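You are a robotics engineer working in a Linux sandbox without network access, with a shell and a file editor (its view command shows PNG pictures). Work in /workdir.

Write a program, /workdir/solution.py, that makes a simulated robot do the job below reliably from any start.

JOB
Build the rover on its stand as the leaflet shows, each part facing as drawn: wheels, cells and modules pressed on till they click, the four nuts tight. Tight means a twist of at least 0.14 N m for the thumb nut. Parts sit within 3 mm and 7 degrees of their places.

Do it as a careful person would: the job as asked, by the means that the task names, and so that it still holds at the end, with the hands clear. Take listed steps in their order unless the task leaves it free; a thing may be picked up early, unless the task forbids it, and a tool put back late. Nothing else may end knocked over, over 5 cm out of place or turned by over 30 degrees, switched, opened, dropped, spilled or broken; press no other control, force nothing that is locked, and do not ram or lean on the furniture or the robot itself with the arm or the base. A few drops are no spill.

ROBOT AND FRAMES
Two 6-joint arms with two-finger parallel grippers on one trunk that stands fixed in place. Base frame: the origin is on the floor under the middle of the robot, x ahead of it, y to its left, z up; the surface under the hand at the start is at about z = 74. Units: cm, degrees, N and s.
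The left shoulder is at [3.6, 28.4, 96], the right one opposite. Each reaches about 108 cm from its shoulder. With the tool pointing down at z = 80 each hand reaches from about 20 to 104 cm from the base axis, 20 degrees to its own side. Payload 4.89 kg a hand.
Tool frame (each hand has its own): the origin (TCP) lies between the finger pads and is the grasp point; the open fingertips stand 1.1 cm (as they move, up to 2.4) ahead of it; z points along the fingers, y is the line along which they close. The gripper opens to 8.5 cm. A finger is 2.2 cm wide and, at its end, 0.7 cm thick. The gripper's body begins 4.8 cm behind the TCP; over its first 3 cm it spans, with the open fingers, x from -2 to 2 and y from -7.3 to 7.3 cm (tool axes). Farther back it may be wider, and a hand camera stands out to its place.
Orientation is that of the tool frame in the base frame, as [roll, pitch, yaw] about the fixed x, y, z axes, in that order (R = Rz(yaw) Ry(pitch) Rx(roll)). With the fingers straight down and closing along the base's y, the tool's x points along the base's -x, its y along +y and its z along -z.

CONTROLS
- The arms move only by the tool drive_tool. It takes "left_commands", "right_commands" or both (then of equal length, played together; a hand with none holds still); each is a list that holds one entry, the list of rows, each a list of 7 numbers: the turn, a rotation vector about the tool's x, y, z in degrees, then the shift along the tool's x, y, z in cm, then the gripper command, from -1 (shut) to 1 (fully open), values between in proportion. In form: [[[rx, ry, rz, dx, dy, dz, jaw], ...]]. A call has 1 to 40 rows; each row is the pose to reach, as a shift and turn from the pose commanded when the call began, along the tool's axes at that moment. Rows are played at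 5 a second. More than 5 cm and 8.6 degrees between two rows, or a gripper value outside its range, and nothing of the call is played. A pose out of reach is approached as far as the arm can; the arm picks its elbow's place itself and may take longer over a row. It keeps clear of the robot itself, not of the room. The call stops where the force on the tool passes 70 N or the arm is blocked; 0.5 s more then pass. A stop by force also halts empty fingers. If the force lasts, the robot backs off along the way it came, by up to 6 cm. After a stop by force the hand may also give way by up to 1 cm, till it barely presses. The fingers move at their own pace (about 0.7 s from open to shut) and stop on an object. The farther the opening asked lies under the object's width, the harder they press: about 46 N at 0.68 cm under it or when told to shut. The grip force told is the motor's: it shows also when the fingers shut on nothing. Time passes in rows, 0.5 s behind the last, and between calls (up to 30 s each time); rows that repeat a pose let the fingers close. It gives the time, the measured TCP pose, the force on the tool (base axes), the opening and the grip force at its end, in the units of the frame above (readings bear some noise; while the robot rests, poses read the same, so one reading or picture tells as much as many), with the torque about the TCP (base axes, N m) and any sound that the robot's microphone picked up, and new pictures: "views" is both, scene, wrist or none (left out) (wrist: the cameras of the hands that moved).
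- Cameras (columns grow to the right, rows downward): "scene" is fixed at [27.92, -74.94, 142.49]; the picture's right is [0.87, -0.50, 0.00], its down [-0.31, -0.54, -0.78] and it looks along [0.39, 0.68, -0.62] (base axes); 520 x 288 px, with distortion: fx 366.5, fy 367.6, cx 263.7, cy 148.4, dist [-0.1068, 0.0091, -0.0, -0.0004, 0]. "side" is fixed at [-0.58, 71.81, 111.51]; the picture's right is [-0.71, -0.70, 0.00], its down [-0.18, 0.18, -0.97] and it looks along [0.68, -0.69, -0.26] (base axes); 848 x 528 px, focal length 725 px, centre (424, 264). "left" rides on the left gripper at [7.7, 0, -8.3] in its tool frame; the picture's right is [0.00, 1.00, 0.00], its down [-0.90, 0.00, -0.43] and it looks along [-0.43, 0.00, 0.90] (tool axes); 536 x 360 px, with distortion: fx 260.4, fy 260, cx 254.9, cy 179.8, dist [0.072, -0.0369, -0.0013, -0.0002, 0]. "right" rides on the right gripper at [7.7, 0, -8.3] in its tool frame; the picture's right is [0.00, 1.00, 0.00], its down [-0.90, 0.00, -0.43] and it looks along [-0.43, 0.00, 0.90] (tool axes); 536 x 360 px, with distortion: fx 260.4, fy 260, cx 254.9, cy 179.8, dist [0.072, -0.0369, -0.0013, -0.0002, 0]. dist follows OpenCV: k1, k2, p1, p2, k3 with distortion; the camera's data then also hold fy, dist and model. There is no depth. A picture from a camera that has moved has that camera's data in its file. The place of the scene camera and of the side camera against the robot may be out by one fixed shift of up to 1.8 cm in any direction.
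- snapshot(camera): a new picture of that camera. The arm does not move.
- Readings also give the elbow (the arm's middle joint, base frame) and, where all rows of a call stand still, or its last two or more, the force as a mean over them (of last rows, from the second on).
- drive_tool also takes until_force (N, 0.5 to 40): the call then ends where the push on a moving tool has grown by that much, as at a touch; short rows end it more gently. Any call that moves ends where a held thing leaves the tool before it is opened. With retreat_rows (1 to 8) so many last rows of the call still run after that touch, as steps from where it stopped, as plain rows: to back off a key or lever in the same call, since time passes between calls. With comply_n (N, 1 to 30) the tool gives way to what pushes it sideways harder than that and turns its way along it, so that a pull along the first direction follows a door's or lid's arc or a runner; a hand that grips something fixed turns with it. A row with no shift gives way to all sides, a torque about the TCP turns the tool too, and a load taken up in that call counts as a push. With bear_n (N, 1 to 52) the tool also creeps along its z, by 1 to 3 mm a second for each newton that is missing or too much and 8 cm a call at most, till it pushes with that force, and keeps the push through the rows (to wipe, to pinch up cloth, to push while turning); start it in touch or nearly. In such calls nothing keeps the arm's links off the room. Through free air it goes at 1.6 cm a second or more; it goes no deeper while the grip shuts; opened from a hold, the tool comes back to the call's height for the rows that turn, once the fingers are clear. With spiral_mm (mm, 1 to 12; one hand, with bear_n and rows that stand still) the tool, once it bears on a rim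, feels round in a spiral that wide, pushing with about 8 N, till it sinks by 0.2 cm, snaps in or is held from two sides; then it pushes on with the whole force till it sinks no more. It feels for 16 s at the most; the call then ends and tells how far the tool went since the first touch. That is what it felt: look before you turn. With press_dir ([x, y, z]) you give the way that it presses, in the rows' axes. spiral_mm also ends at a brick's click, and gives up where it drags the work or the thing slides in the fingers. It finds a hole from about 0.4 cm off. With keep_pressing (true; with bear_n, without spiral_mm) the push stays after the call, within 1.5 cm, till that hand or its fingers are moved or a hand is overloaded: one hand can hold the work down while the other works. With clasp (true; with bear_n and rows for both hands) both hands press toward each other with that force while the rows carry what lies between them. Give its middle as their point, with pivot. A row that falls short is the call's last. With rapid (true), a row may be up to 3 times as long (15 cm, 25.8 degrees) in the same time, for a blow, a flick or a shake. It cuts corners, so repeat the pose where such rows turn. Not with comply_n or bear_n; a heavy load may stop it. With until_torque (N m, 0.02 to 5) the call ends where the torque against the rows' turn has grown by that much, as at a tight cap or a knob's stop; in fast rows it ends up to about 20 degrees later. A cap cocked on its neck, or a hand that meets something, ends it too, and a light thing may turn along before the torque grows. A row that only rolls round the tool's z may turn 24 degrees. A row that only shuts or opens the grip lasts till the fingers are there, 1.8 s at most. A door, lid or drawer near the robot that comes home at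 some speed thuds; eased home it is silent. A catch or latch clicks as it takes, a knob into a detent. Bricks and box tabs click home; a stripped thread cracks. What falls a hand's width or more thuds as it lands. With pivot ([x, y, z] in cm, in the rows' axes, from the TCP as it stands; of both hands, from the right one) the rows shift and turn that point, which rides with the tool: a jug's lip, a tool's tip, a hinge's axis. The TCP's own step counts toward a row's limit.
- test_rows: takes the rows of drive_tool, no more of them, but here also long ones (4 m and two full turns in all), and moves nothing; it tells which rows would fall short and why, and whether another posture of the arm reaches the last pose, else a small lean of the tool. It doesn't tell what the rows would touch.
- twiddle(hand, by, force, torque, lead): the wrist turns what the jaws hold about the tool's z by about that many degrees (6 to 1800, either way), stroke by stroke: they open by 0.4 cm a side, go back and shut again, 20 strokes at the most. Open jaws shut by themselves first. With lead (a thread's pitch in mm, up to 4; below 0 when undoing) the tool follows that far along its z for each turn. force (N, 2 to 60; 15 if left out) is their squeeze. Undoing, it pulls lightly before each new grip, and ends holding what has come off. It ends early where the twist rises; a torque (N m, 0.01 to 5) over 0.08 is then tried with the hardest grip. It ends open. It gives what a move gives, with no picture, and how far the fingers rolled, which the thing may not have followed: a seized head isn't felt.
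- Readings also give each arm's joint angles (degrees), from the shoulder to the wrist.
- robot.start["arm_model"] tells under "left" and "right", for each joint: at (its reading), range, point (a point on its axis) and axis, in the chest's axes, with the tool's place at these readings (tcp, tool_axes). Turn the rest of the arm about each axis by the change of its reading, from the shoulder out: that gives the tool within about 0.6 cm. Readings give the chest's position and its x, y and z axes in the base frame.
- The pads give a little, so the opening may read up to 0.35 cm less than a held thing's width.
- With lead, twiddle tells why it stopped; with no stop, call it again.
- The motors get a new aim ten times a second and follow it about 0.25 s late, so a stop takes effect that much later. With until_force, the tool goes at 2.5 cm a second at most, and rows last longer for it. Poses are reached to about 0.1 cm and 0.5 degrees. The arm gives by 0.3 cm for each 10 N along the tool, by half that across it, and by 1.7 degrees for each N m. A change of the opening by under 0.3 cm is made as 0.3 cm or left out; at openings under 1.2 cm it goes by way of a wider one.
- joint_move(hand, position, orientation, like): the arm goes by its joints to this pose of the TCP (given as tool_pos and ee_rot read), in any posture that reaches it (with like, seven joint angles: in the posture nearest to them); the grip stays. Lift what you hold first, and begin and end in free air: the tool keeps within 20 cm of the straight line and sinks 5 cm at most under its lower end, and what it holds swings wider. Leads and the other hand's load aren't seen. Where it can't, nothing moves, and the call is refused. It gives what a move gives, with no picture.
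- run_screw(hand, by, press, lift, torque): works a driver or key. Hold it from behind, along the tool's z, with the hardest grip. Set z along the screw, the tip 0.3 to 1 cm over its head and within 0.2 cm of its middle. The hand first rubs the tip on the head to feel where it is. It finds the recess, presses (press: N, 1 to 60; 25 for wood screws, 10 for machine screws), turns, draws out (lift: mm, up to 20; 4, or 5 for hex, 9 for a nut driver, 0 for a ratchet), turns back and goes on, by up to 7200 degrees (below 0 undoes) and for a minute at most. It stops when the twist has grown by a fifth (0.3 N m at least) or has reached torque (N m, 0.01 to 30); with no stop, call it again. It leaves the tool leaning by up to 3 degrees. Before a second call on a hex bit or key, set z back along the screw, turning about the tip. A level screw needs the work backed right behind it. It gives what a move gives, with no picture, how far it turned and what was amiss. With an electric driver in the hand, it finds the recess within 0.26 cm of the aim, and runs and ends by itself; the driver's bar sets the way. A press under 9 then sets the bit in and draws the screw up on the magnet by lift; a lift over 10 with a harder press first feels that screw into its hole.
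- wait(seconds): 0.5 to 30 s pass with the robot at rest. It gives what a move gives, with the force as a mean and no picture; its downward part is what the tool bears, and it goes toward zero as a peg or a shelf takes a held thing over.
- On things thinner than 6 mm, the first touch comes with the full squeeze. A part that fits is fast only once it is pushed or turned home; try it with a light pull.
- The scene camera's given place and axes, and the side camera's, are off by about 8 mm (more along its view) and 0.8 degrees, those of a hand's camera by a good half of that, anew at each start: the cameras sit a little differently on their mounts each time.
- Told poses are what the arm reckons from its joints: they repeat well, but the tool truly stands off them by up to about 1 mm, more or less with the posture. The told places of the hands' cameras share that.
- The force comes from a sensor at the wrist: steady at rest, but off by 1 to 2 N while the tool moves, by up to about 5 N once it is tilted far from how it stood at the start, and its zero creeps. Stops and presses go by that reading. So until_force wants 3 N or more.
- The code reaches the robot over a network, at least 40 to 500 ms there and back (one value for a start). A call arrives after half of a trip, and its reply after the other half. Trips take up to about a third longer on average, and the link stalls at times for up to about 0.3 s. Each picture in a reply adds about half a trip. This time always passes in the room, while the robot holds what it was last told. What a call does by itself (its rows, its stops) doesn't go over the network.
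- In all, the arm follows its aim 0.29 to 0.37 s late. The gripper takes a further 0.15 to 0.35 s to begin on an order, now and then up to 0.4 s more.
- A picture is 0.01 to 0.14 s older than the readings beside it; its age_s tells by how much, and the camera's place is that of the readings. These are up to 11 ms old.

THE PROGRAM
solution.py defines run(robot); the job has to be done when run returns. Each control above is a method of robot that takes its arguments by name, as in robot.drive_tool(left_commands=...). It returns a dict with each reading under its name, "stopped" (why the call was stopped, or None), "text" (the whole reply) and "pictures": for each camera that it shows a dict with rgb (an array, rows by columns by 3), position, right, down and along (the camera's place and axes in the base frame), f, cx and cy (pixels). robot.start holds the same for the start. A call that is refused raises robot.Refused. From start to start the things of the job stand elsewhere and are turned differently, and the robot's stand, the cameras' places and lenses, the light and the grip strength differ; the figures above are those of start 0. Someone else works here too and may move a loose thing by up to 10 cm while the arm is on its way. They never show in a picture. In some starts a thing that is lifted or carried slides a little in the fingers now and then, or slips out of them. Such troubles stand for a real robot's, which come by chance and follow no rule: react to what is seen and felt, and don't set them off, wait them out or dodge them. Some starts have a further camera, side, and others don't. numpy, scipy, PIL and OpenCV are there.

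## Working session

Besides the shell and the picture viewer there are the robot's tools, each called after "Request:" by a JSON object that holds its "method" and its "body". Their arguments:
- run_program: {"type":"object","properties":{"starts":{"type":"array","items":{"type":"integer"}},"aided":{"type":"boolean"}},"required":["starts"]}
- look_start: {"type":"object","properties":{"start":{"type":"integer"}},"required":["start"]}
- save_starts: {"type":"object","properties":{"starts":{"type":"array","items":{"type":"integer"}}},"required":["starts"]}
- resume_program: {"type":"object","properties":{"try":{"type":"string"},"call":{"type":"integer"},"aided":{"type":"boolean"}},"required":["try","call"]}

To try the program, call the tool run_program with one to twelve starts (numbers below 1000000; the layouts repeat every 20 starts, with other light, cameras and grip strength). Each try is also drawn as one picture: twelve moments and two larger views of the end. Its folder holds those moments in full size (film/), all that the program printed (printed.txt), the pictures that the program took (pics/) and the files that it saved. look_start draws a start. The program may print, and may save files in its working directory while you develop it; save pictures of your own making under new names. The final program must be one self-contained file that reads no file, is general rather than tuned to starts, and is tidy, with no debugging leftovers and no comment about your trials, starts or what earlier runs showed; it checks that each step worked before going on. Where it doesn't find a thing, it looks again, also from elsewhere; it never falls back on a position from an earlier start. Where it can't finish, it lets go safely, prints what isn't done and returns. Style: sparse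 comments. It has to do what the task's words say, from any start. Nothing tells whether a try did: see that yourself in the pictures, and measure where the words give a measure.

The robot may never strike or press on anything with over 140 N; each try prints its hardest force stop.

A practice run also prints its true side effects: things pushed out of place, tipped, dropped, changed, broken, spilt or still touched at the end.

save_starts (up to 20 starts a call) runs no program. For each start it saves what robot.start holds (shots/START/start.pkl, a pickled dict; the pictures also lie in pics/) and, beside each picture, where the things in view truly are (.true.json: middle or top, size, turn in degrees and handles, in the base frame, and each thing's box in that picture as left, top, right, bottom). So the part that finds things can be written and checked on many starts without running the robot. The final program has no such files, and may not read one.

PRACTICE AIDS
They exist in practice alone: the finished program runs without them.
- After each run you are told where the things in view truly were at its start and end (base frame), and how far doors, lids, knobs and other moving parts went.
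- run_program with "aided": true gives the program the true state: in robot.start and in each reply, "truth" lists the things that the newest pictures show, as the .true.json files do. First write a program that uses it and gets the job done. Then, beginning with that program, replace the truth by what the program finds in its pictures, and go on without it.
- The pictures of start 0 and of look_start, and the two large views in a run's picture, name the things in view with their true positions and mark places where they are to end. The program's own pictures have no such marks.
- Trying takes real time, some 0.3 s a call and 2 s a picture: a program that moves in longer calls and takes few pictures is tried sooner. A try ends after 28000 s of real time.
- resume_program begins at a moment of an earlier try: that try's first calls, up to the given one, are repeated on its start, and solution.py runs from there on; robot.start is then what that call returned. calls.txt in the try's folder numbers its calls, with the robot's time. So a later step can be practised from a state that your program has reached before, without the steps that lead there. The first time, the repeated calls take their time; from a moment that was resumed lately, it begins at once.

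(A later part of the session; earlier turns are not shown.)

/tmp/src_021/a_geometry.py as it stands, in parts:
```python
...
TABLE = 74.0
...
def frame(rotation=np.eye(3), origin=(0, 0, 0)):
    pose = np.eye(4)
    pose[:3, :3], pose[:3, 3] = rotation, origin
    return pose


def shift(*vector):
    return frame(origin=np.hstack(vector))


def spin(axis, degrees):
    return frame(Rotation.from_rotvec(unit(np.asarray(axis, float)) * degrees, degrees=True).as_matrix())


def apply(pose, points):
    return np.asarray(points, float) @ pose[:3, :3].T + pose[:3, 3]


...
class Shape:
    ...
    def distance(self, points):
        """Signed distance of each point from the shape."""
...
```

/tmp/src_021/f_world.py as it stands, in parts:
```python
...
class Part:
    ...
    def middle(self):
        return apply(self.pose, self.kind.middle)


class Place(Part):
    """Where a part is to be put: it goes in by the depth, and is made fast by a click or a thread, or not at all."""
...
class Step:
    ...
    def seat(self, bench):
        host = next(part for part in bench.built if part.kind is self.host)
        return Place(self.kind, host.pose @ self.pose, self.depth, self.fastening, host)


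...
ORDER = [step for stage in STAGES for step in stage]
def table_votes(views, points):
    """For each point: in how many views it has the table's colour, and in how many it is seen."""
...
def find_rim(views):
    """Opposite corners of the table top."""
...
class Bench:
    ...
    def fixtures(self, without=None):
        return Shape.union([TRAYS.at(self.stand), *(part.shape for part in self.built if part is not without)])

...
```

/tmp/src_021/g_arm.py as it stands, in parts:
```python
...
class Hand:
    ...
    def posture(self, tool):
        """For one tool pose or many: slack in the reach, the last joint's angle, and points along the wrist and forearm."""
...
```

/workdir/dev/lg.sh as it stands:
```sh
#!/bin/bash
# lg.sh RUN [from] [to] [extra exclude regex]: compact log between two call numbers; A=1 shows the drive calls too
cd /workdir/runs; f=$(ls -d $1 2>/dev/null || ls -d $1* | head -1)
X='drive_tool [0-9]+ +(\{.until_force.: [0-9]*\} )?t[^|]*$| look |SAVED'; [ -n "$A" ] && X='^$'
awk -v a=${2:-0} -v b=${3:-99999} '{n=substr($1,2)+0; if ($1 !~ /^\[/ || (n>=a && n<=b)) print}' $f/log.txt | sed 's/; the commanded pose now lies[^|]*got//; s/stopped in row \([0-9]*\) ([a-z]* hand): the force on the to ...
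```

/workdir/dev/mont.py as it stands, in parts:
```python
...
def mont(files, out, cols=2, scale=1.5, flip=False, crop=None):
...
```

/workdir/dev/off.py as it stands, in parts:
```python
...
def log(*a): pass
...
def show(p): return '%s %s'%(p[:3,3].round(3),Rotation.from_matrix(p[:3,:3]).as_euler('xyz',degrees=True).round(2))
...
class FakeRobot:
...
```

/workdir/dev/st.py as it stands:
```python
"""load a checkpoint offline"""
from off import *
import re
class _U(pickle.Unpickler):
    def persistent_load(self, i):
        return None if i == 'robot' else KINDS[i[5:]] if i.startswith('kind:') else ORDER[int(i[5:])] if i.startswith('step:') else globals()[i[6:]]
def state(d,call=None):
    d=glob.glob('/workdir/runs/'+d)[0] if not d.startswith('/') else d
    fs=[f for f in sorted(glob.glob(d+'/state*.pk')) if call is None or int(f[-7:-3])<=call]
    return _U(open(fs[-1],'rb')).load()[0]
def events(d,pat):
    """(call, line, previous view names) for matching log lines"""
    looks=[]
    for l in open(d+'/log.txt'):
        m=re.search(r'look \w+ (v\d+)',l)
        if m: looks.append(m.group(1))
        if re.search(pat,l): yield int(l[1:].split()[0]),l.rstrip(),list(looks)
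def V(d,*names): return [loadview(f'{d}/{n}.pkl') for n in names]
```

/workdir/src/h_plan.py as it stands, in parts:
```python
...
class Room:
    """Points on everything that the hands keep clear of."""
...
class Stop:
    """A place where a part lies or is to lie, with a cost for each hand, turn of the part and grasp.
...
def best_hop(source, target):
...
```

View /workdir/pics/m.png

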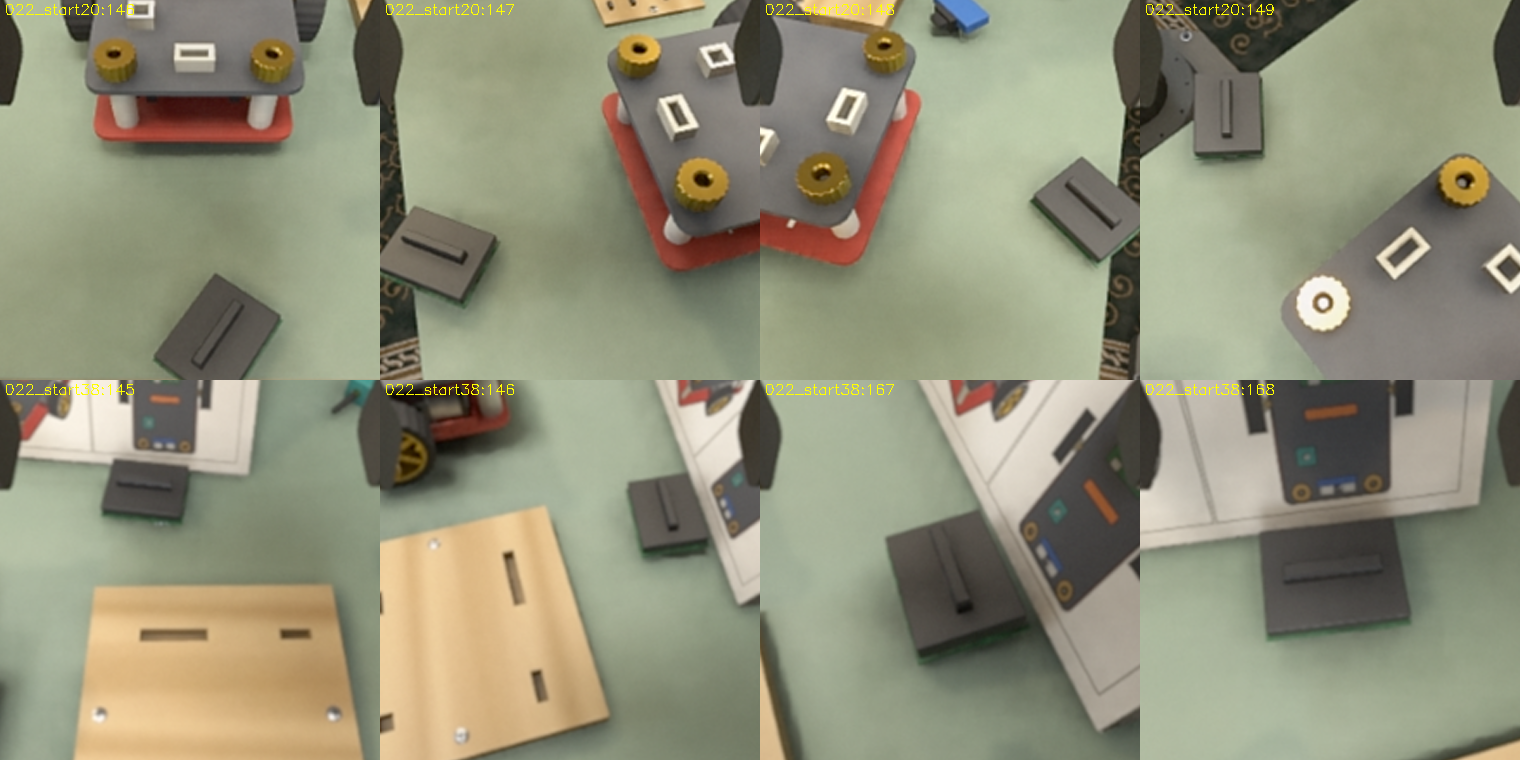

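```bash
cd /workdir && cat dev/t20.py dev/t18.py; n=$(grep "==== 10" runs/022_start26/log.txt | head -1 | sed 's/^\[\([0-9]*\).*/\1/'); W=210 dev/lg.sh 022_start26 $n 99999 'regrasp|at grasp|bore|twiddle' | head -12; grep -n -B6 "forearm" runs/022_start27/log.txt | grep -v " look " | cut -c1-250
```

```text
from t18 import *
from multiprocessing import Pool
import warnings; warnings.simplefilter('ignore')
def one(seed):
    r=np.random.default_rng(seed); s=r.choice([8,10,11,12,13,14]); w=state('020_start%d'%s,45); b=w.bench; H=w.hands
    i=r.integers(len(ORDER)); step=ORDER[i]; k=step.kind
    if k.name=='deck': return None
    for st in ORDER[:i]:
        seat=st.seat(b); b.built.append(Part(st.kind,seat.pose)); b.loose.remove(next(p for p in b.loose if p.kind is st.kind))
    b.ground=b.survey_ground(); part=next(p for p in b.loose if p.kind is k)
    others=Shape.union(b.scenery(part)); rests=resting(k)[1]
    want=r.choice(['near','near','aboard'])
    for _ in range(3000):
        pose=spin(Z,r.uniform(0,360))@rests[r.integers(len(rests))]
        xy=r.uniform((-16,-30),(16,30))
        pose=moved(pose,apply(b.stand,(*xy,0))-apply(pose,k.middle)); sk=apply(pose,k.skin)
        if want=='near':
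            pose=shift(0,0,TABLE-sk[:,2].min())@pose; d=others.distance(apply(pose,k.skin[::2])).min()
            if 0<d<0.6 and (np.abs(xy)>(8.5,5)).any(): break
        else:
            pose=b.ground.settle(k,pose[None])[0]; sk=apply(pose,k.skin); d=others.distance(sk)
            low=sk[d<0.12]
            if sk[:,2].min()>TABLE+2.3 and d.min()>-0.08 and len(low)>3:
                m=apply(pose,k.middle)[:2]
                try:
                    if ConvexHull(low[:,:2]-m,qhull_options='QJ').equations[:,2].max()<0.1: break
                except Exception: pass
    else: return None
    part.pose=k.squared(pose); rel=inverse(b.stand)@part.pose
    try: txt=chain(b,part,step.seat(b),H)
    except Exception as e:
        import traceback; txt='ERR '+traceback.format_exc()
    return seed,s,i,k.name,want,apply(rel,k.middle).round(1),rel[2,:3].round(1),txt
if __name__=='__main__':
    R=[x for x in Pool(2).map(one,list(map(int,sys.argv[1:])) if len(sys.argv)>3 else range(int(sys.argv[1]),int(sys.argv[2])),1) if x]
    for want in('near','aboard'):
        Q=[x for x in R if x[4]==want]; bad=[x for x in Q if 'NONE' in x[-1] or 'ERR' in x[-1] or x[-1].count('>')>5]
        print(want,len(Q),'shoved',sum('shove' in x[-1] for x in Q),'bad',len(bad))
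        for x in bad: print('  ',*x[:4],*x[5:7],x[-1][:200])
from st import *
def chain(b,part,seat,H):
    txt=[]; t=time.time()
    for n in range(5):
        p,h=plan(b,[part],seat,H)
        if not h.hand:
            t0=time.time(); s=shove(b,p,H)
            if not s.hand: txt.append('NONE'); break
            d=(s.end-s.start)[:3,3]; txt.append('shove %s %s tilt %d z%.1f %.1fs'%(p.kind.name,d[:2].round(1),angle(s.start[:3,2],-Z),s.start[2,3],time.time()-t0)); p.pose=shift(d-0.3*unit(d))@p.pose; continue
        pl=h.target.place
        txt.append('%s%s%.1f(%d/%d)%s'%('' if p is part else '['+p.kind.name+']',h.hand.name[0],h.cost,angle(h.start[:3,2],-Z),angle(h.end[:3,2],-Z),'' if pl is seat else 'slot' if pl.depth else 'tab'))
        if pl is seat: break
        p.pose=pl.pose if pl.depth else b.ground.settle(p.kind,pl.pose[None].copy())[0]
    return ' > '.join(txt)+' %.0fs'%(time.time()-t)
if __name__=='__main__':
    print({k.name:len(grasps(k)[0]) for k in KINDS.values() if k.grips})
    w=state('020_start9',451); b=w.bench; step=next(s for s in ORDER if s not in w.done)
    n=Part(KINDS['nut'],shift(48.54,2.18,75.27)@spin(X,180)); b.loose.append(n); print(chain(b,n,step.seat(b),w.hands))
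    w=state('020_start12',470); b=w.bench; step=next(s for s in ORDER if s not in w.done)
    n=Part(KINDS['board'],frame(Rotation.from_euler('xyz',[0.47,-20.64,-92.89],degrees=True).as_matrix(),(47.182,-20.271,74.73))); b.loose.append(n); print(chain(b,n,step.seat(b),w.hands))
    w=state('020_start15',455); b=w.bench; step=next(s for s in ORDER if s not in w.done); b.loose+=[p for p in state('020_start15',42).bench.loose if p.kind.name=='driver']
    n=next(p for p in b.loose if p.kind.name=='driver'); p0=n.pose; print(chain(b,n,step.seat(b),w.hands))
    w=state('020_start15',42); b=w.bench;
    n=next(p for p in b.loose if p.kind.name=='driver'); print(chain(b,n,None,w.hands)[:200])
    w=state('020_start14',399); print([show(p.pose) for p in w.bench.loose if p.kind.name=='nut'])
[351] realign d[-0.022 -0.018 0.] r[0.02 -0. -0.04] 0.34
[351] CHECK spacer d[0.008 -0.012 0.039] r[-0.26 -0.87 0.01] [0.04 0.91] 0.58 False
[351] shove deck [89.113 -36.555 74.439] [-0.03 -0.04 -174.54]
[351] SETBACK no grip is free
[355] LOOKED; missing []
[355] shove deck [89.174 -36.524 74.395] [0.12 -0.16 -174.56]
[355] SETBACK no grip is free
[357] LOOKED; missing []
[357] shove deck [89.068 -36.523 74.966] [1.44 4.09 -174.56]
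[357] SETBACK no grip is free
[359] LOOKED; missing []
[359] shove deck [89.164 -36.538 74.402] [0.09 -0.16 -174.55]
880-[560 2691s]    l drive_tool 6  t1889 [68.19 45.51 79.64] F [-0.4  2.4  0.8] T [-0.25 -0.19  0.19] w 4.4 g 48.3 
881-[561 2696s]    l drive_tool 20  t1894 [75.62 -4.31 79.77] F [-0.3  1.7  0.1] T [-0.18  0.04 -0.13] w 4.4 g 48.5 
883-[562 2697s] review d[ 0.064  0.006 -0.001] r[-0.    3.13  0.02] aside 0.054 0.51 0.61
884-[562 2697s]     left 1.77 F 0.0 d[ 0.082 -0.052  1.766] r[-0.09  3.04 -0.11] False
885-[563 2698s]    l drive_tool 4 {'until_force': 7} t1897 [75.53 -4.23 79.03] F [-0.5  0.  -0.3] T [-0.03 -0.03  0.04] w 4.4 g 48.5 
886:[564 2705s]    l drive_tool 7 {'until_force': 15} t1899 [75.6  -4.46 79.09] F [0.4 0.7 0.1] T [-0.09  0.1  -0.05] w 4.4 g 48.2 | the left forearm leant on something, up to 42 N | hardest press of base, trunk or arm so far: 42 N
887-[564 2705s]     left 1.09 F 0.0 d[ 0.062 -0.202  1.086] r[-0.29 -0.36 -0.24] False
888-[564 2705s]     left 1.09 F 0.0 d[ 0.062 -0.202  1.086] r[-0.29 -0.36 -0.24] False
889:[565 2716s]    l drive_tool 6  t1901 [75.64 -4.52 79.23] F [0.1 0.8 0.3] T [-0.08  0.1  -0.05] w 4.4 g 48.7 | the left forearm leant on something, up to 67 N | hardest press of base, trunk or arm so far: 67 N
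890-[565 2716s]     left 1.23 F 0.2 d[ 0.102 -0.262  1.226] r[-0.42 -0.76 -0.19] False
891:[566 2726s]    l drive_tool 6  t1903 [75.7  -4.63 79.38] F [ 0.6  0.2 -0.5] T [-0.03  0.07  0.01] w 4.4 g 48.4 | the left forearm leant on something, up to 105 N | hardest press of base, trunk or arm so far: 105 N
892-[566 2726s]     left 1.38 F -0.6 d[ 0.162 -0.372  1.376] r[-0.67 -1.16 -0.3 ] False
893:[567 2733s]    l drive_tool 6  t1905 [75.73 -4.8  79.6 ] F [ 0.   0.1 -0.8] T [-0.03 -0.01  0.02] w 4.4 g 48.9 | the left forearm leant on something, up to 130 N | hardest press of base, trunk or arm so far: 130 N | stops so far: 1 | stopped in r
894:[567 2733s] SETBACK the left hand stopped in row 4 (left hand): the arm was blocked (forearm on something outside)
895:[568 2741s]    l drive_tool 21  t1910 [68.07 45.65 77.62] F [0.7 2.  0.6] T [-0.22 -0.06  0.15] w 4.4 g 48.8 | the left forearm leant on something, up to 53 N | hardest press of base, trunk or arm so far: 130 N | stops so far: 1
--
920-[584 2763s] hold [ 1.028 -0.004  3.2  ] [179.82  45.81   0.01] pre d[-0.017 -0.021 -0.003] r[-0.12  0.79 -0.18] free d[-0.023 -0.001  0.051] r[0.   1.53 0.  ] 0.6
921-[585 2764s]    l drive_tool 5  t1945 [68.28 45.55 79.64] F [0.  2.  0.9] T [-0.22 -0.15  0.15] w 4.4 g 48.1 | hardest press of base, trunk or arm so far: 130 N | stops so far: 1
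922-[586 2768s]    l drive_tool 20  t1950 [75.74 -4.22 79.74] F [-0.2  0.9 -0.1] T [-0.11  0.02 -0.05] w 4.4 g 48.3 | hardest press of base, trunk or arm so far: 130 N | stops so far: 1
924-[587 2769s] review d[-0.028 -0.004  0.048] r[ 0.05  4.12 -0.11] aside 0.006 0.51 0.6
925-[587 2769s]     left 1.73 F 0.0 d[0.338 0.021 1.734] r[ 0.1   4.14 -0.12] False
926:[588 2772s]    l drive_tool 5 {'until_force': 7} t1952 [75.41 -4.26 79.18] F [0.8 0.8 0.1] T [-0.08  0.14 -0.05] w 4.4 g 48.1 | the left forearm leant on something, up to 12 N | hardest press of base, trunk or arm so far: 130 N | stops so far: 1
927:[589 2779s]    l drive_tool 7 {'until_force': 15} t1955 [75.43 -4.5  79.31] F [-0.4  1.1  0.2] T [-0.11  0.03 -0.09] w 4.4 g 47.5 | the left forearm leant on something, up to 54 N | hardest press of base, trunk or arm so far: 130 N | stops so far
928-[589 2779s]     left 1.30 F 0.3 d[ 0.028 -0.259  1.304] r[-0.04 -0.46 -0.27] False
929-[589 2779s]     left 1.30 F 0.3 d[ 0.028 -0.259  1.304] r[-0.04 -0.46 -0.27] False
930:[590 2788s]    l drive_tool 6  t1957 [75.48 -4.65 79.46] F [-0.8  1.3 -0.1] T [-0.15 -0.02 -0.13] w 4.4 g 48.7 | the left forearm leant on something, up to 84 N | hardest press of base, trunk or arm so far: 130 N | stops so far: 1
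931-[590 2788s]     left 1.45 F 0.0 d[ 0.078 -0.409  1.454] r[-0.23 -0.86 -0.3 ] False
932:[591 2793s]    l drive_tool 6  t1958 [75.52 -4.76 79.57] F [-0.7  1.2 -1. ] T [-0.13 -0.11 -0.1 ] w 4.4 g 48.3 | the left forearm leant on something, up to 84 N | hardest press of base, trunk or arm so far: 130 N | stops so far: 2 | stopped in ro
933:[591 2793s] SETBACK the left hand stopped in row 3 (left hand): the arm was blocked (forearm on something outside)
934:[592 2800s]    l drive_tool 21  t1963 [68.14 45.72 77.83] F [0.1 1.5 1.2] T [-0.16 -0.16  0.09] w 4.4 g 48.0 | the left forearm leant on something, up to 35 N | hardest press of base, trunk or arm so far: 130 N | stops so far: 2
--
960-[609 2826s]    l drive_tool 6  t1998 [68.36 45.61 79.67] F [0.  2.2 1. ] T [-0.24 -0.15  0.17] w 4.4 g 48.7 | hardest press of base, trunk or arm so far: 130 N | stops so far: 2
961-[610 2831s]    l drive_tool 20  t2003 [75.73 -4.2  79.68] F [ 0.5  1.9 -0.2] T [-0.22  0.09 -0.17] w 4.4 g 48.5 | hardest press of base, trunk or arm so far: 130 N | stops so far: 2
963-[611 2832s] review d[-0.049 -0.001  0.035] r[ 0.02  3.17 -0.01] aside 0.020 0.51 0.58
964-[611 2832s]     left 1.66 F 0.0 d[0.254 0.046 1.658] r[0.14 3.33 0.14] False
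965-[612 2834s]    l drive_tool 4 {'until_force': 7} t2005 [75.39 -4.24 79.  ] F [0.2 1.4 0.2] T [-0.15  0.1  -0.13] w 4.4 g 48.6 | hardest press of base, trunk or arm so far: 130 N | stops so far: 2
966:[613 2840s]    l drive_tool 6 {'until_force': 15} t2007 [75.49 -4.44 79.03] F [-0.6  1.7 -0.2] T [-0.19 -0.01 -0.14] w 4.4 g 47.9 | the left forearm leant on something, up to 34 N | hardest press of base, trunk or arm so far: 130 N | stops so far
967-[613 2840s]     left 1.01 F 0.0 d[ 0.014 -0.194  1.008] r[-0.19 -0.57  0.06] False
968-[613 2840s]     left 1.01 F 0.0 d[ 0.014 -0.194  1.008] r[-0.19 -0.57  0.06] False
969:[614 2850s]    l drive_tool 6  t2010 [75.48 -4.58 79.09] F [-0.6  1.3 -0.5] T [-0.15 -0.05 -0.1 ] w 4.4 g 48.0 | the left forearm leant on something, up to 64 N | hardest press of base, trunk or arm so far: 130 N | stops so far: 2
970-[614 2850s]     left 1.07 F -0.3 d[ 0.004 -0.334  1.068] r[-0.38 -0.67 -0.16] False
971:[615 2857s]    l drive_tool 6  t2011 [75.57 -4.8  79.28] F [-0.7  0.7  0.1] T [-0.08  0.01 -0.03] w 4.4 g 49.1 | the left forearm leant on something, up to 82 N | hardest press of base, trunk or arm so far: 130 N | stops so far: 3 | stopped in ro
972:[615 2857s] SETBACK the left hand stopped in row 6 (left hand): the arm was blocked (forearm on something outside)
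973:[616 2864s]    l drive_tool 21  t2017 [68.26 45.79 77.7 ] F [0.  2.7 1.2] T [-0.3  -0.18  0.21] w 4.4 g 48.7 | the left forearm leant on something, up to 32 N | hardest press of base, trunk or arm so far: 130 N | stops so far: 3
```

View /workdir/runs/022_start26/film.png

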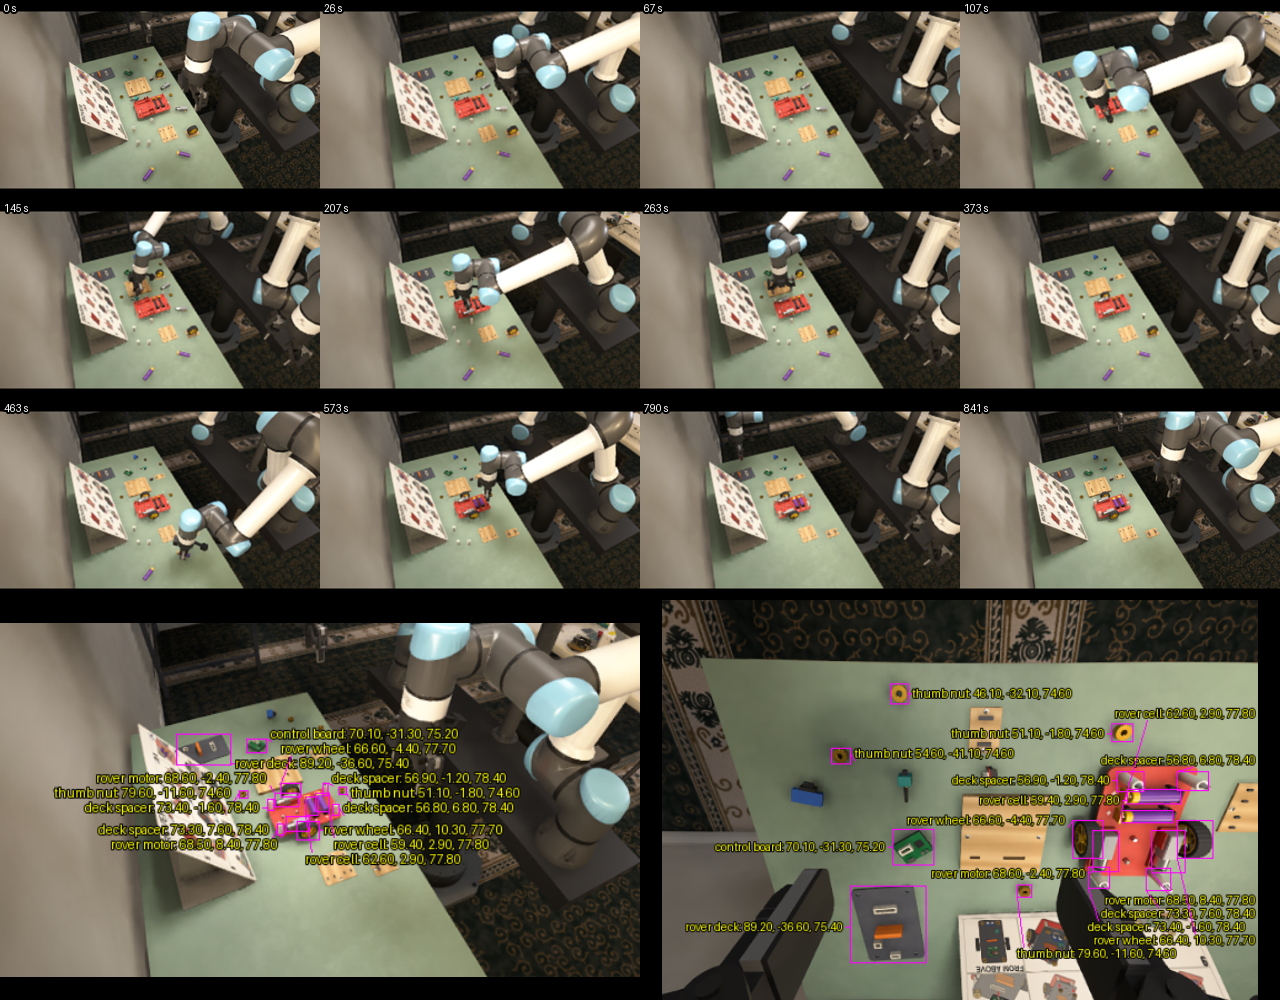

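```bash
cd /workdir/dev && grep -n "plan sonar" ../runs/022_start27/log.txt | cut -c1-220; grep -l "leant" ../runs/0*/log.txt; cat > t25.py <<'EOF'
from st import *
w=state('022_start26',351); b=w.bench; print('rim',b.rim,'stand',show(b.stand))
for r in sorted(glob.glob('/workdir/runs/022_start*')):
    bb=state(r,60).bench; print(r[-7:],np.round(bb.rim,1).ravel(),bb.stand[:2,3].round(1),'leaf',bb.leaflet.centre[0].round(1))
deck=next(p for p in b.loose if p.kind.name=='deck'); room=Room(b,[deck]); s=Stop(Place(deck.kind,deck.pose),room,w.hands)
print(np.isfinite(s.costs).sum(), best_hop(s,s).cost)
t=Stop(ORDER[10].seat(b),room,w.hands); print(best_hop(t,t).cost,best_hop(s,t).cost)
w=state('022_start27',555); b=w.bench; h=w.hands[0]
tool=frame(Rotation.from_euler('xyz',[179.97,44.95,-179.98],degrees=True).as_matrix(),(75.6,-4.3,79.0))
sl,roll,links=h.posture(tool); print(sl,roll); print(links)
print('fix',b.fixtures().distance(links[0][None]),[b.fixtures().distance(l[None]).round(1)[0] for l in links],'leaf',b.leaflet.distance(links).round(1))
print(h.wrist,h.offset,h.knuckle,h.links,h.base)
EOF
OMP_NUM_THREADS=1 python3 t25.py
```

```text
44:[40 162s] plan sonar [76.402 25.152 75.076] [-151.7   -89.66  -84.66] left 0.11 [77.345 23.726 76.865] [179.84  -0.3  123.64] -> [84.905 24.557 76.998] [180.   0. 180.] layover
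51:[44 195s] plan sonar [76.36  25.142 75.18 ] [174.25 -89.96 -50.7 ] left 0.1 [77.3   23.724 76.977] [-180.     -0.04  123.55] -> [84.905 24.557 76.998] [180.   0. 180.] layover
839:[532 2645s] plan sonar [83.267 24.564 75.199] [ -18.97  -89.91 -161.14] left 0.04 [84.964 24.56  77.   ] [179.97   0.09 179.88] -> [66.896 45.549 76.998] [180.   0. 180.] layover
846:[537 2655s] plan sonar [83.281 24.557 75.186] [167.55 -89.98  12.34] left 0.04 [84.981 24.554 76.984] [-180.     -0.02  179.89] -> [66.896 45.549 76.998] [180.   0. 180.] layover
865:[550 2676s] plan sonar [65.158 45.532 75.201] [-114.07  -89.99  -66.02] left 2.34 [68.124 45.526 76.706] [179.98 -45.01 179.92] -> [75.74  -4.254 78.12 ] [179.93  45.01 179.98] layover
871:[554 2682s] plan sonar [65.147 45.553 75.191] [166.92 -89.98  12.92] left 2.34 [68.113 45.545 76.696] [-179.99  -45.02  179.83] -> [75.74  -4.254 78.12 ] [179.93  45.01 179.98] layover
906:[575 2750s] plan sonar [65.127 45.569 75.217] [-108.96  -89.59  -71.12] left 2.36 [68.096 45.555 76.716] [ 179.45  -45.13 -179.69] -> [75.74  -4.254 78.12 ] [179.93  45.01 179.98] layover
912:[579 2757s] plan sonar [65.252 45.609 75.191] [156.91 -89.98  22.72] left 2.34 [68.218 45.59  76.696] [-179.99  -45.01  179.63] -> [75.74  -4.254 78.12 ] [179.93  45.01 179.98] layover
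945:[599 2809s] plan sonar [65.251 45.582 75.211] [169.15 -89.77  10.54] left 2.35 [68.222 45.567 76.705] [-179.94  -45.23  179.64] -> [75.74  -4.254 78.12 ] [179.93  45.01 179.98] layover
951:[603 2816s] plan sonar [65.372 45.633 75.192] [168.1  -89.99  11.3 ] left 2.34 [68.338 45.602 76.697] [-180.    -45.01  179.4 ] -> [75.74  -4.254 78.12 ] [179.93  45.01 179.98] layover
984:[623 2873s] plan sonar [65.402 45.626 75.199] [ -31.12  -89.68 -149.26] left 2.34 [68.36  45.602 76.719] [179.76 -44.72 179.78] -> [75.74  -4.254 78.12 ] [179.93  45.01 179.98] layover
990:[627 2880s] plan sonar [65.487 45.664 75.199] [156.69 -89.98  23.01] left 2.34 [68.453 45.649 76.704] [-179.99  -45.02  179.69] -> [75.74  -4.254 78.12 ] [179.93  45.01 179.98] layover
1013:[641 2901s] plan sonar [77.261 -4.231 75.225] [  -0.15   -0.09 -179.93] right 0.75 [77.026 -4.24  78.344] [ 179.85   -0.09 -179.93] -> [62.772 12.885 84.489] [-179.89   -0.02    0.94] seat
1020:[646 2910s] plan sonar [77.262 -4.26  75.194] [  -0.01    0.01 -178.77] right 0.75 [77.022 -4.266 78.312] [ 179.99    0.01 -178.77] -> [62.772 12.885 84.489] [-179.89   -0.02    0.94] seat
../runs/022_start27/log.txt
rim (array([ 43., -56.]), array([95.364, 62.   ])) stand [65.009  3.013 74.01 ] [-0.03 -0.    0.  ]
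start20 [ 48. -51. 100.  68.] [70.1  8. ] leaf [92.7  3.9 87.5]
start21 [ 38. -56.  95.  62.] [60.  3.] leaf [88.2 -2.  87.3]
start22 [ 33. -61.  84.  57.] [55. -2.] leaf [84.5 -3.4 87.4]
start23 [ 33. -46.  93.  72.] [55. 13.] leaf [83.7 21.3 87.4]
start24 [ 33. -46.  93.  72.] [55. 13.] leaf [83.9 22.7 87.4]
start25 [ 33. -51.  86.  67.] [55.  8.] leaf [84.   7.2 87.5]
start26 [ 43.  -56.   95.4  62. ] [65.  3.] leaf [91.6 -1.9 87.5]
start27 [ 48.  -46.  105.4  73. ] [70. 13.] leaf [101.5  16.4  87.4]
start36 [ 48. -46. 101.  73.] [70.  13.1] leaf [95.5 17.3 87.4]
start37 [ 43. -51. 102.  68.] [65.  8.] leaf [94.9 12.6 87.5]
start38 [ 48. -56. 101.  62.] [70.   2.9] leaf [98.6  0.9 87.4]
start39 [ 48. -56. 106.  62.] [70.  3.] leaf [100.8  10.5  87.5]
36 inf
0.8951505849615148 inf
19.214432986481867 22.519016549182766
[[ 58.517  -4.319  96.113]
 [ 54.597  -2.019  92.202]
 [ 50.676   0.281  88.29 ]
 [ 51.984  -0.486  89.595]
 [ 55.368   5.283  89.595]
 [ 58.752  11.052  89.595]
 [ 58.752  11.052  89.595]
 [ 53.231  14.29   97.017]
 [ 47.71   17.529 104.438]
 [ 42.19   20.768 111.86 ]
 [ 36.669  24.007 119.281]]
fix [19.082] [np.float64(19.1), np.float64(16.0), np.float64(14.7), np.float64(14.9), np.float64(10.1), np.float64(8.2), np.float64(8.2), np.float64(17.1), np.float64(26.1), np.float64(35.5), np.float64(45.1)] leaf [43.6 45.4 47.5 46.7 43.2 39.7 39.7 47.6 55.5 63.3 71.2]
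24.17999999999998 -13.376097000000003 9.992871000000003 [np.float64(42.50621716105019), np.float64(39.20223201992093)] [ 6.   42.   95.99]
```

```bash
cd /workdir/dev && grep -E "^\[56[0-9] " ../runs/022_start27/log.txt | grep look; cat > t25.py <<'EOF'
from st import *
d='/workdir/runs/022_start27'
name=[l.split()[4] for l in open(d+'/log.txt') if l.startswith('[562 ') and ' look ' in l][0]
v=V(d,name)[0]; r=v.extra['reading']; print({k:r[k] for k in r if k.startswith('left') and ('joint' in k or 'elbow' in k or 'pos' in k or 'rot' in k)})
st=FakeRobot(7).start; m=st['arm_model']['left']; print({k:np.round(m[k],2).tolist() for k in m})
chest=frame(np.array(st['chest axes']).T,st['chest position']); P=apply(chest,m['point']); A=np.array(m['axis'])
T=np.eye(4)
for p,a,q0,q in zip(P,A,m['at'],r['left_joint angles']):
    print(apply(T,p).round(1),(T[:3,:3]@a).round(2),q); T=T@shift(p)@spin(a,q-q0)@shift(-p)
print(apply(T@chest,m['tcp']))
w=state('022_start27',555); print([(p.kind.name,p.middle.round(1)) for p in w.bench.loose])
EOF
OMP_NUM_THREADS=1 python3 t25.py; ls ../runs/022_start27/film
```

```text
[562 2697s] look left v170 [-75.62   4.31 -79.77] age 0.03
[569 2742s] look left v171 [-68.07 -45.65 -77.62] age 0.052
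{'left_tool_pos': [75.62, -4.31, 79.77], 'left_ee_rot': [180.0, 46.2, 179.9], 'left_joint angles': [30.5, 56.4, 0.0, 82.9, 181.3, 111.4, 22.1], 'left_elbow': [36.18, 23.39, 119.52], "left joints allow a turn about the tool's z of": [190.0, -150.0]}
00_0s.png
01_54s.png
02_117s.png
03_186s.png
04_293s.png
05_457s.png
06_631s.png
07_930s.png
08_1214s.png
09_1619s.png
10_1894s.png
11_2243s.pngTraceback (most recent call last):
  File "/workdir/dev/t25.py", line 5, in <module>
    st=FakeRobot(7).start; m=st['arm_model']['left']; print({k:np.round(m[k],2).tolist() for k in m})
                                                               ~~~~~~~~^^^^^^^^
    return _wrapfunc(a, 'round', decimals=decimals, out=out)
    return _wrapit(obj, method, *args, **kwds)
    result = getattr(arr, method)(*args, **kwds)
numpy._core._exceptions._UFuncOutputCastingError: Cannot cast ufunc 'multiply' output from dtype('float64') to dtype('bool') with casting rule 'same_kind'
```

```bash
cd /workdir/dev && sed -i 's/print({k:np.round(m\[k\],2).tolist() for k in m})/print(m)/' t25.py && OMP_NUM_THREADS=1 python3 t25.py | tail -12 | cut -c1-1200
```

```text
{'left_tool_pos': [75.62, -4.31, 79.77], 'left_ee_rot': [180.0, 46.2, 179.9], 'left_joint angles': [30.5, 56.4, 0.0, 82.9, 181.3, 111.4, 22.1], 'left_elbow': [36.18, 23.39, 119.52], "left joints allow a turn about the tool's z of": [190.0, -150.0]}
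{'at': [-10.74, -0.22, 0.0, 98.08, 97.85, 89.97, -10.68], 'range': [[-170.0, 170.0], [-95.0, 112.0], [0.0, 0.0], [2.0, 164.0], [-66.0, 273.0], [-170.0, 170.0], [-175.0, 175.0]], 'point': [[6.0, 42.0, 0.0], [8.57, 28.44, 0.0], [8.57, 28.44, 0.0], [5.97, 41.28, 42.5], [44.12, 48.52, 37.13], [46.49, 36.04, 37.13], [56.31, 37.9, 27.13]], 'axis': [[0.0, 0.0, -1.0], [-0.1863, 0.9825, 0.0], [0.0, 0.0, 0.0], [-0.1863, 0.9825, 0.0], [0.1863, -0.9825, 0.0], [0.9825, 0.1863, -0.0002], [0.0001, 0.0005, 1.0]], 'slides': [False, False, False, False, False, False, False], 'tcp': [56.31, 37.89, 12.93], 'tool_axes': [[-1.0, -0.001, 0.0001], [-0.001, 1.0, -0.0005], [-0.0001, -0.0005, -1.0]]}
[ 6. 42. 96.] [ 0.  0. -1.] 30.5
[-1.  30.1 96. ] [0.51 0.86 0.  ] 56.4
[-1.  30.1 96. ] [0. 0. 0.] 0.0
[ 36.1  23.4 119.5] [ 0.51  0.86 -0.  ] 82.9
[58.2 10.5 89.8] [-0.51 -0.86  0.  ] 181.3
[51.7 -0.5 89.8] [ 0.64 -0.38  0.67] 111.4
[65.3 -4.3 89.6] [-0.72  0.    0.69] 22.1
[75.582 -4.31  79.744]
[('radio', array([ 65.7, -31.8,  75. ])), ('sonar', array([84.6, 24.6, 75.1]))]
```

View /workdir/runs/022_start27/film/10_1894s.png

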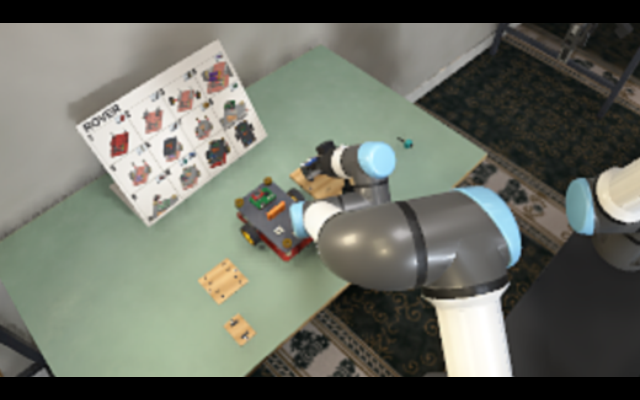

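```bash
cd /workdir/dev && cat > t26.py <<'EOF'
from st import *
ims=[]
for r in sorted(glob.glob('/workdir/runs/02[02]_start*')):
    b=state(r,60).bench
    n=int(next(l for l in open(r+'/log.txt') if 'SAVED' in l).split()[0][1:])
    names=[l.split()[4] for l in open(r+'/log.txt') if ' look ' in l and int(l.split()[0][1:])<=n]
    vs=V(r,*names[1:]); rim=find_rim(vs)
    print(r[-7:],np.round(b.rim,1).ravel(),np.round(rim,1).ravel(),b.stand[:2,3].round(1),'leaf',b.leaflet.centre[0].round(1),len(vs))
    cells = np.stack(np.meshgrid(np.arange(10.0, 130), np.arange(-100.0, 100), [TABLE], indexing='ij'), -1)[:, :, 0]
    votes, seen = table_votes(vs, cells); im=np.zeros((120,200,3),np.uint8); im[...,1]=255*(votes>0.4*seen); im[...,2]=200*((seen>0)&(votes<=0.4*seen))
    im=cv2.resize(im[::-1,::-1],None,fx=1.5,fy=1.5,interpolation=0); cv2.putText(im,r[-7:],(4,14),0,.5,(255,255,255),1); ims.append(im)
mont(ims,'/workdir/pics/m.png',5,1)
EOF
OMP_NUM_THREADS=1 python3 t26.py
```

```text
start10 [ 38. -46.  93.  73.] [ 38. -46. 100.  72.] [60. 13.] leaf [88.7 17.  87.5] 18
start11 [ 33. -41.  96.  78.] [ 33. -41.  97.  78.] [55.  18.1] leaf [83.5 31.3 87.4] 18
start12 [ 33. -56.  89.  62.] [ 32. -56.  96.  62.] [55.  3.] leaf [85.3 -2.6 87.4] 18
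start13 [ 43. -51.  96.  68.] [ 43. -51. 105.  68.] [65.  8.] leaf [95.6  7.6 87.5] 18
start14 [ 38. -46.  93.  72.] [ 38. -47.  99.  72.] [59.9 13. ] leaf [90.8 16.2 87.4] 18
start15 [ 33.  -41.   87.9  77. ] [ 32. -41.  96.  77.] [55. 18.] leaf [83.6 18.3 87.4] 18
_start8 [ 48. -56. 107.  62.] [ 48. -56. 110.  63.] [70.  3.] leaf [97.  13.  87.4] 18
_start9 [ 43. -61.  97.  57.] [ 42. -61. 106.  57.] [65. -2.] leaf [92.  -1.8 87.4] 18
start20 [ 48. -51. 100.  68.] [ 48. -51. 110.  68.] [70.1  8. ] leaf [92.7  3.9 87.5] 18
start21 [ 38. -56.  95.  62.] [ 38. -56. 100.  62.] [60.  3.] leaf [88.2 -2.  87.3] 18
start22 [ 33. -61.  84.  57.] [ 33. -61.  95.  57.] [55. -2.] leaf [84.5 -3.4 87.4] 18
start23 [ 33. -46.  93.  72.] [ 32. -46.  95.  72.] [55. 13.] leaf [83.7 21.3 87.4] 18
start24 [ 33. -46.  93.  72.] [ 33. -47.  95.  73.] [55. 13.] leaf [83.9 22.7 87.4] 18
start25 [ 33. -51.  86.  67.] [ 33. -51.  95.  67.] [55.  8.] leaf [84.   7.2 87.5] 18
start26 [ 43.  -56.   95.4  62. ] [ 42. -56. 105.  63.] [65.  3.] leaf [91.6 -1.9 87.5] 18
start27 [ 48.  -46.  105.4  73. ] [ 48. -46. 110.  73.] [70. 13.] leaf [101.5  16.4  87.4] 17
start36 [ 48. -46. 101.  73.] [ 48. -46. 110.  73.] [70.  13.1] leaf [95.5 17.3 87.4] 17
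start37 [ 43. -51. 102.  68.] [ 43. -52. 106.  68.] [65.  8.] leaf [94.9 12.6 87.5] 18
start38 [ 48. -56. 101.  62.] [ 47. -56. 109.  63.] [70.   2.9] leaf [98.6  0.9 87.4] 18
start39 [ 48. -56. 106.  62.] [ 48. -57. 110.  62.] [70.  3.] leaf [100.8  10.5  87.5] 18
```

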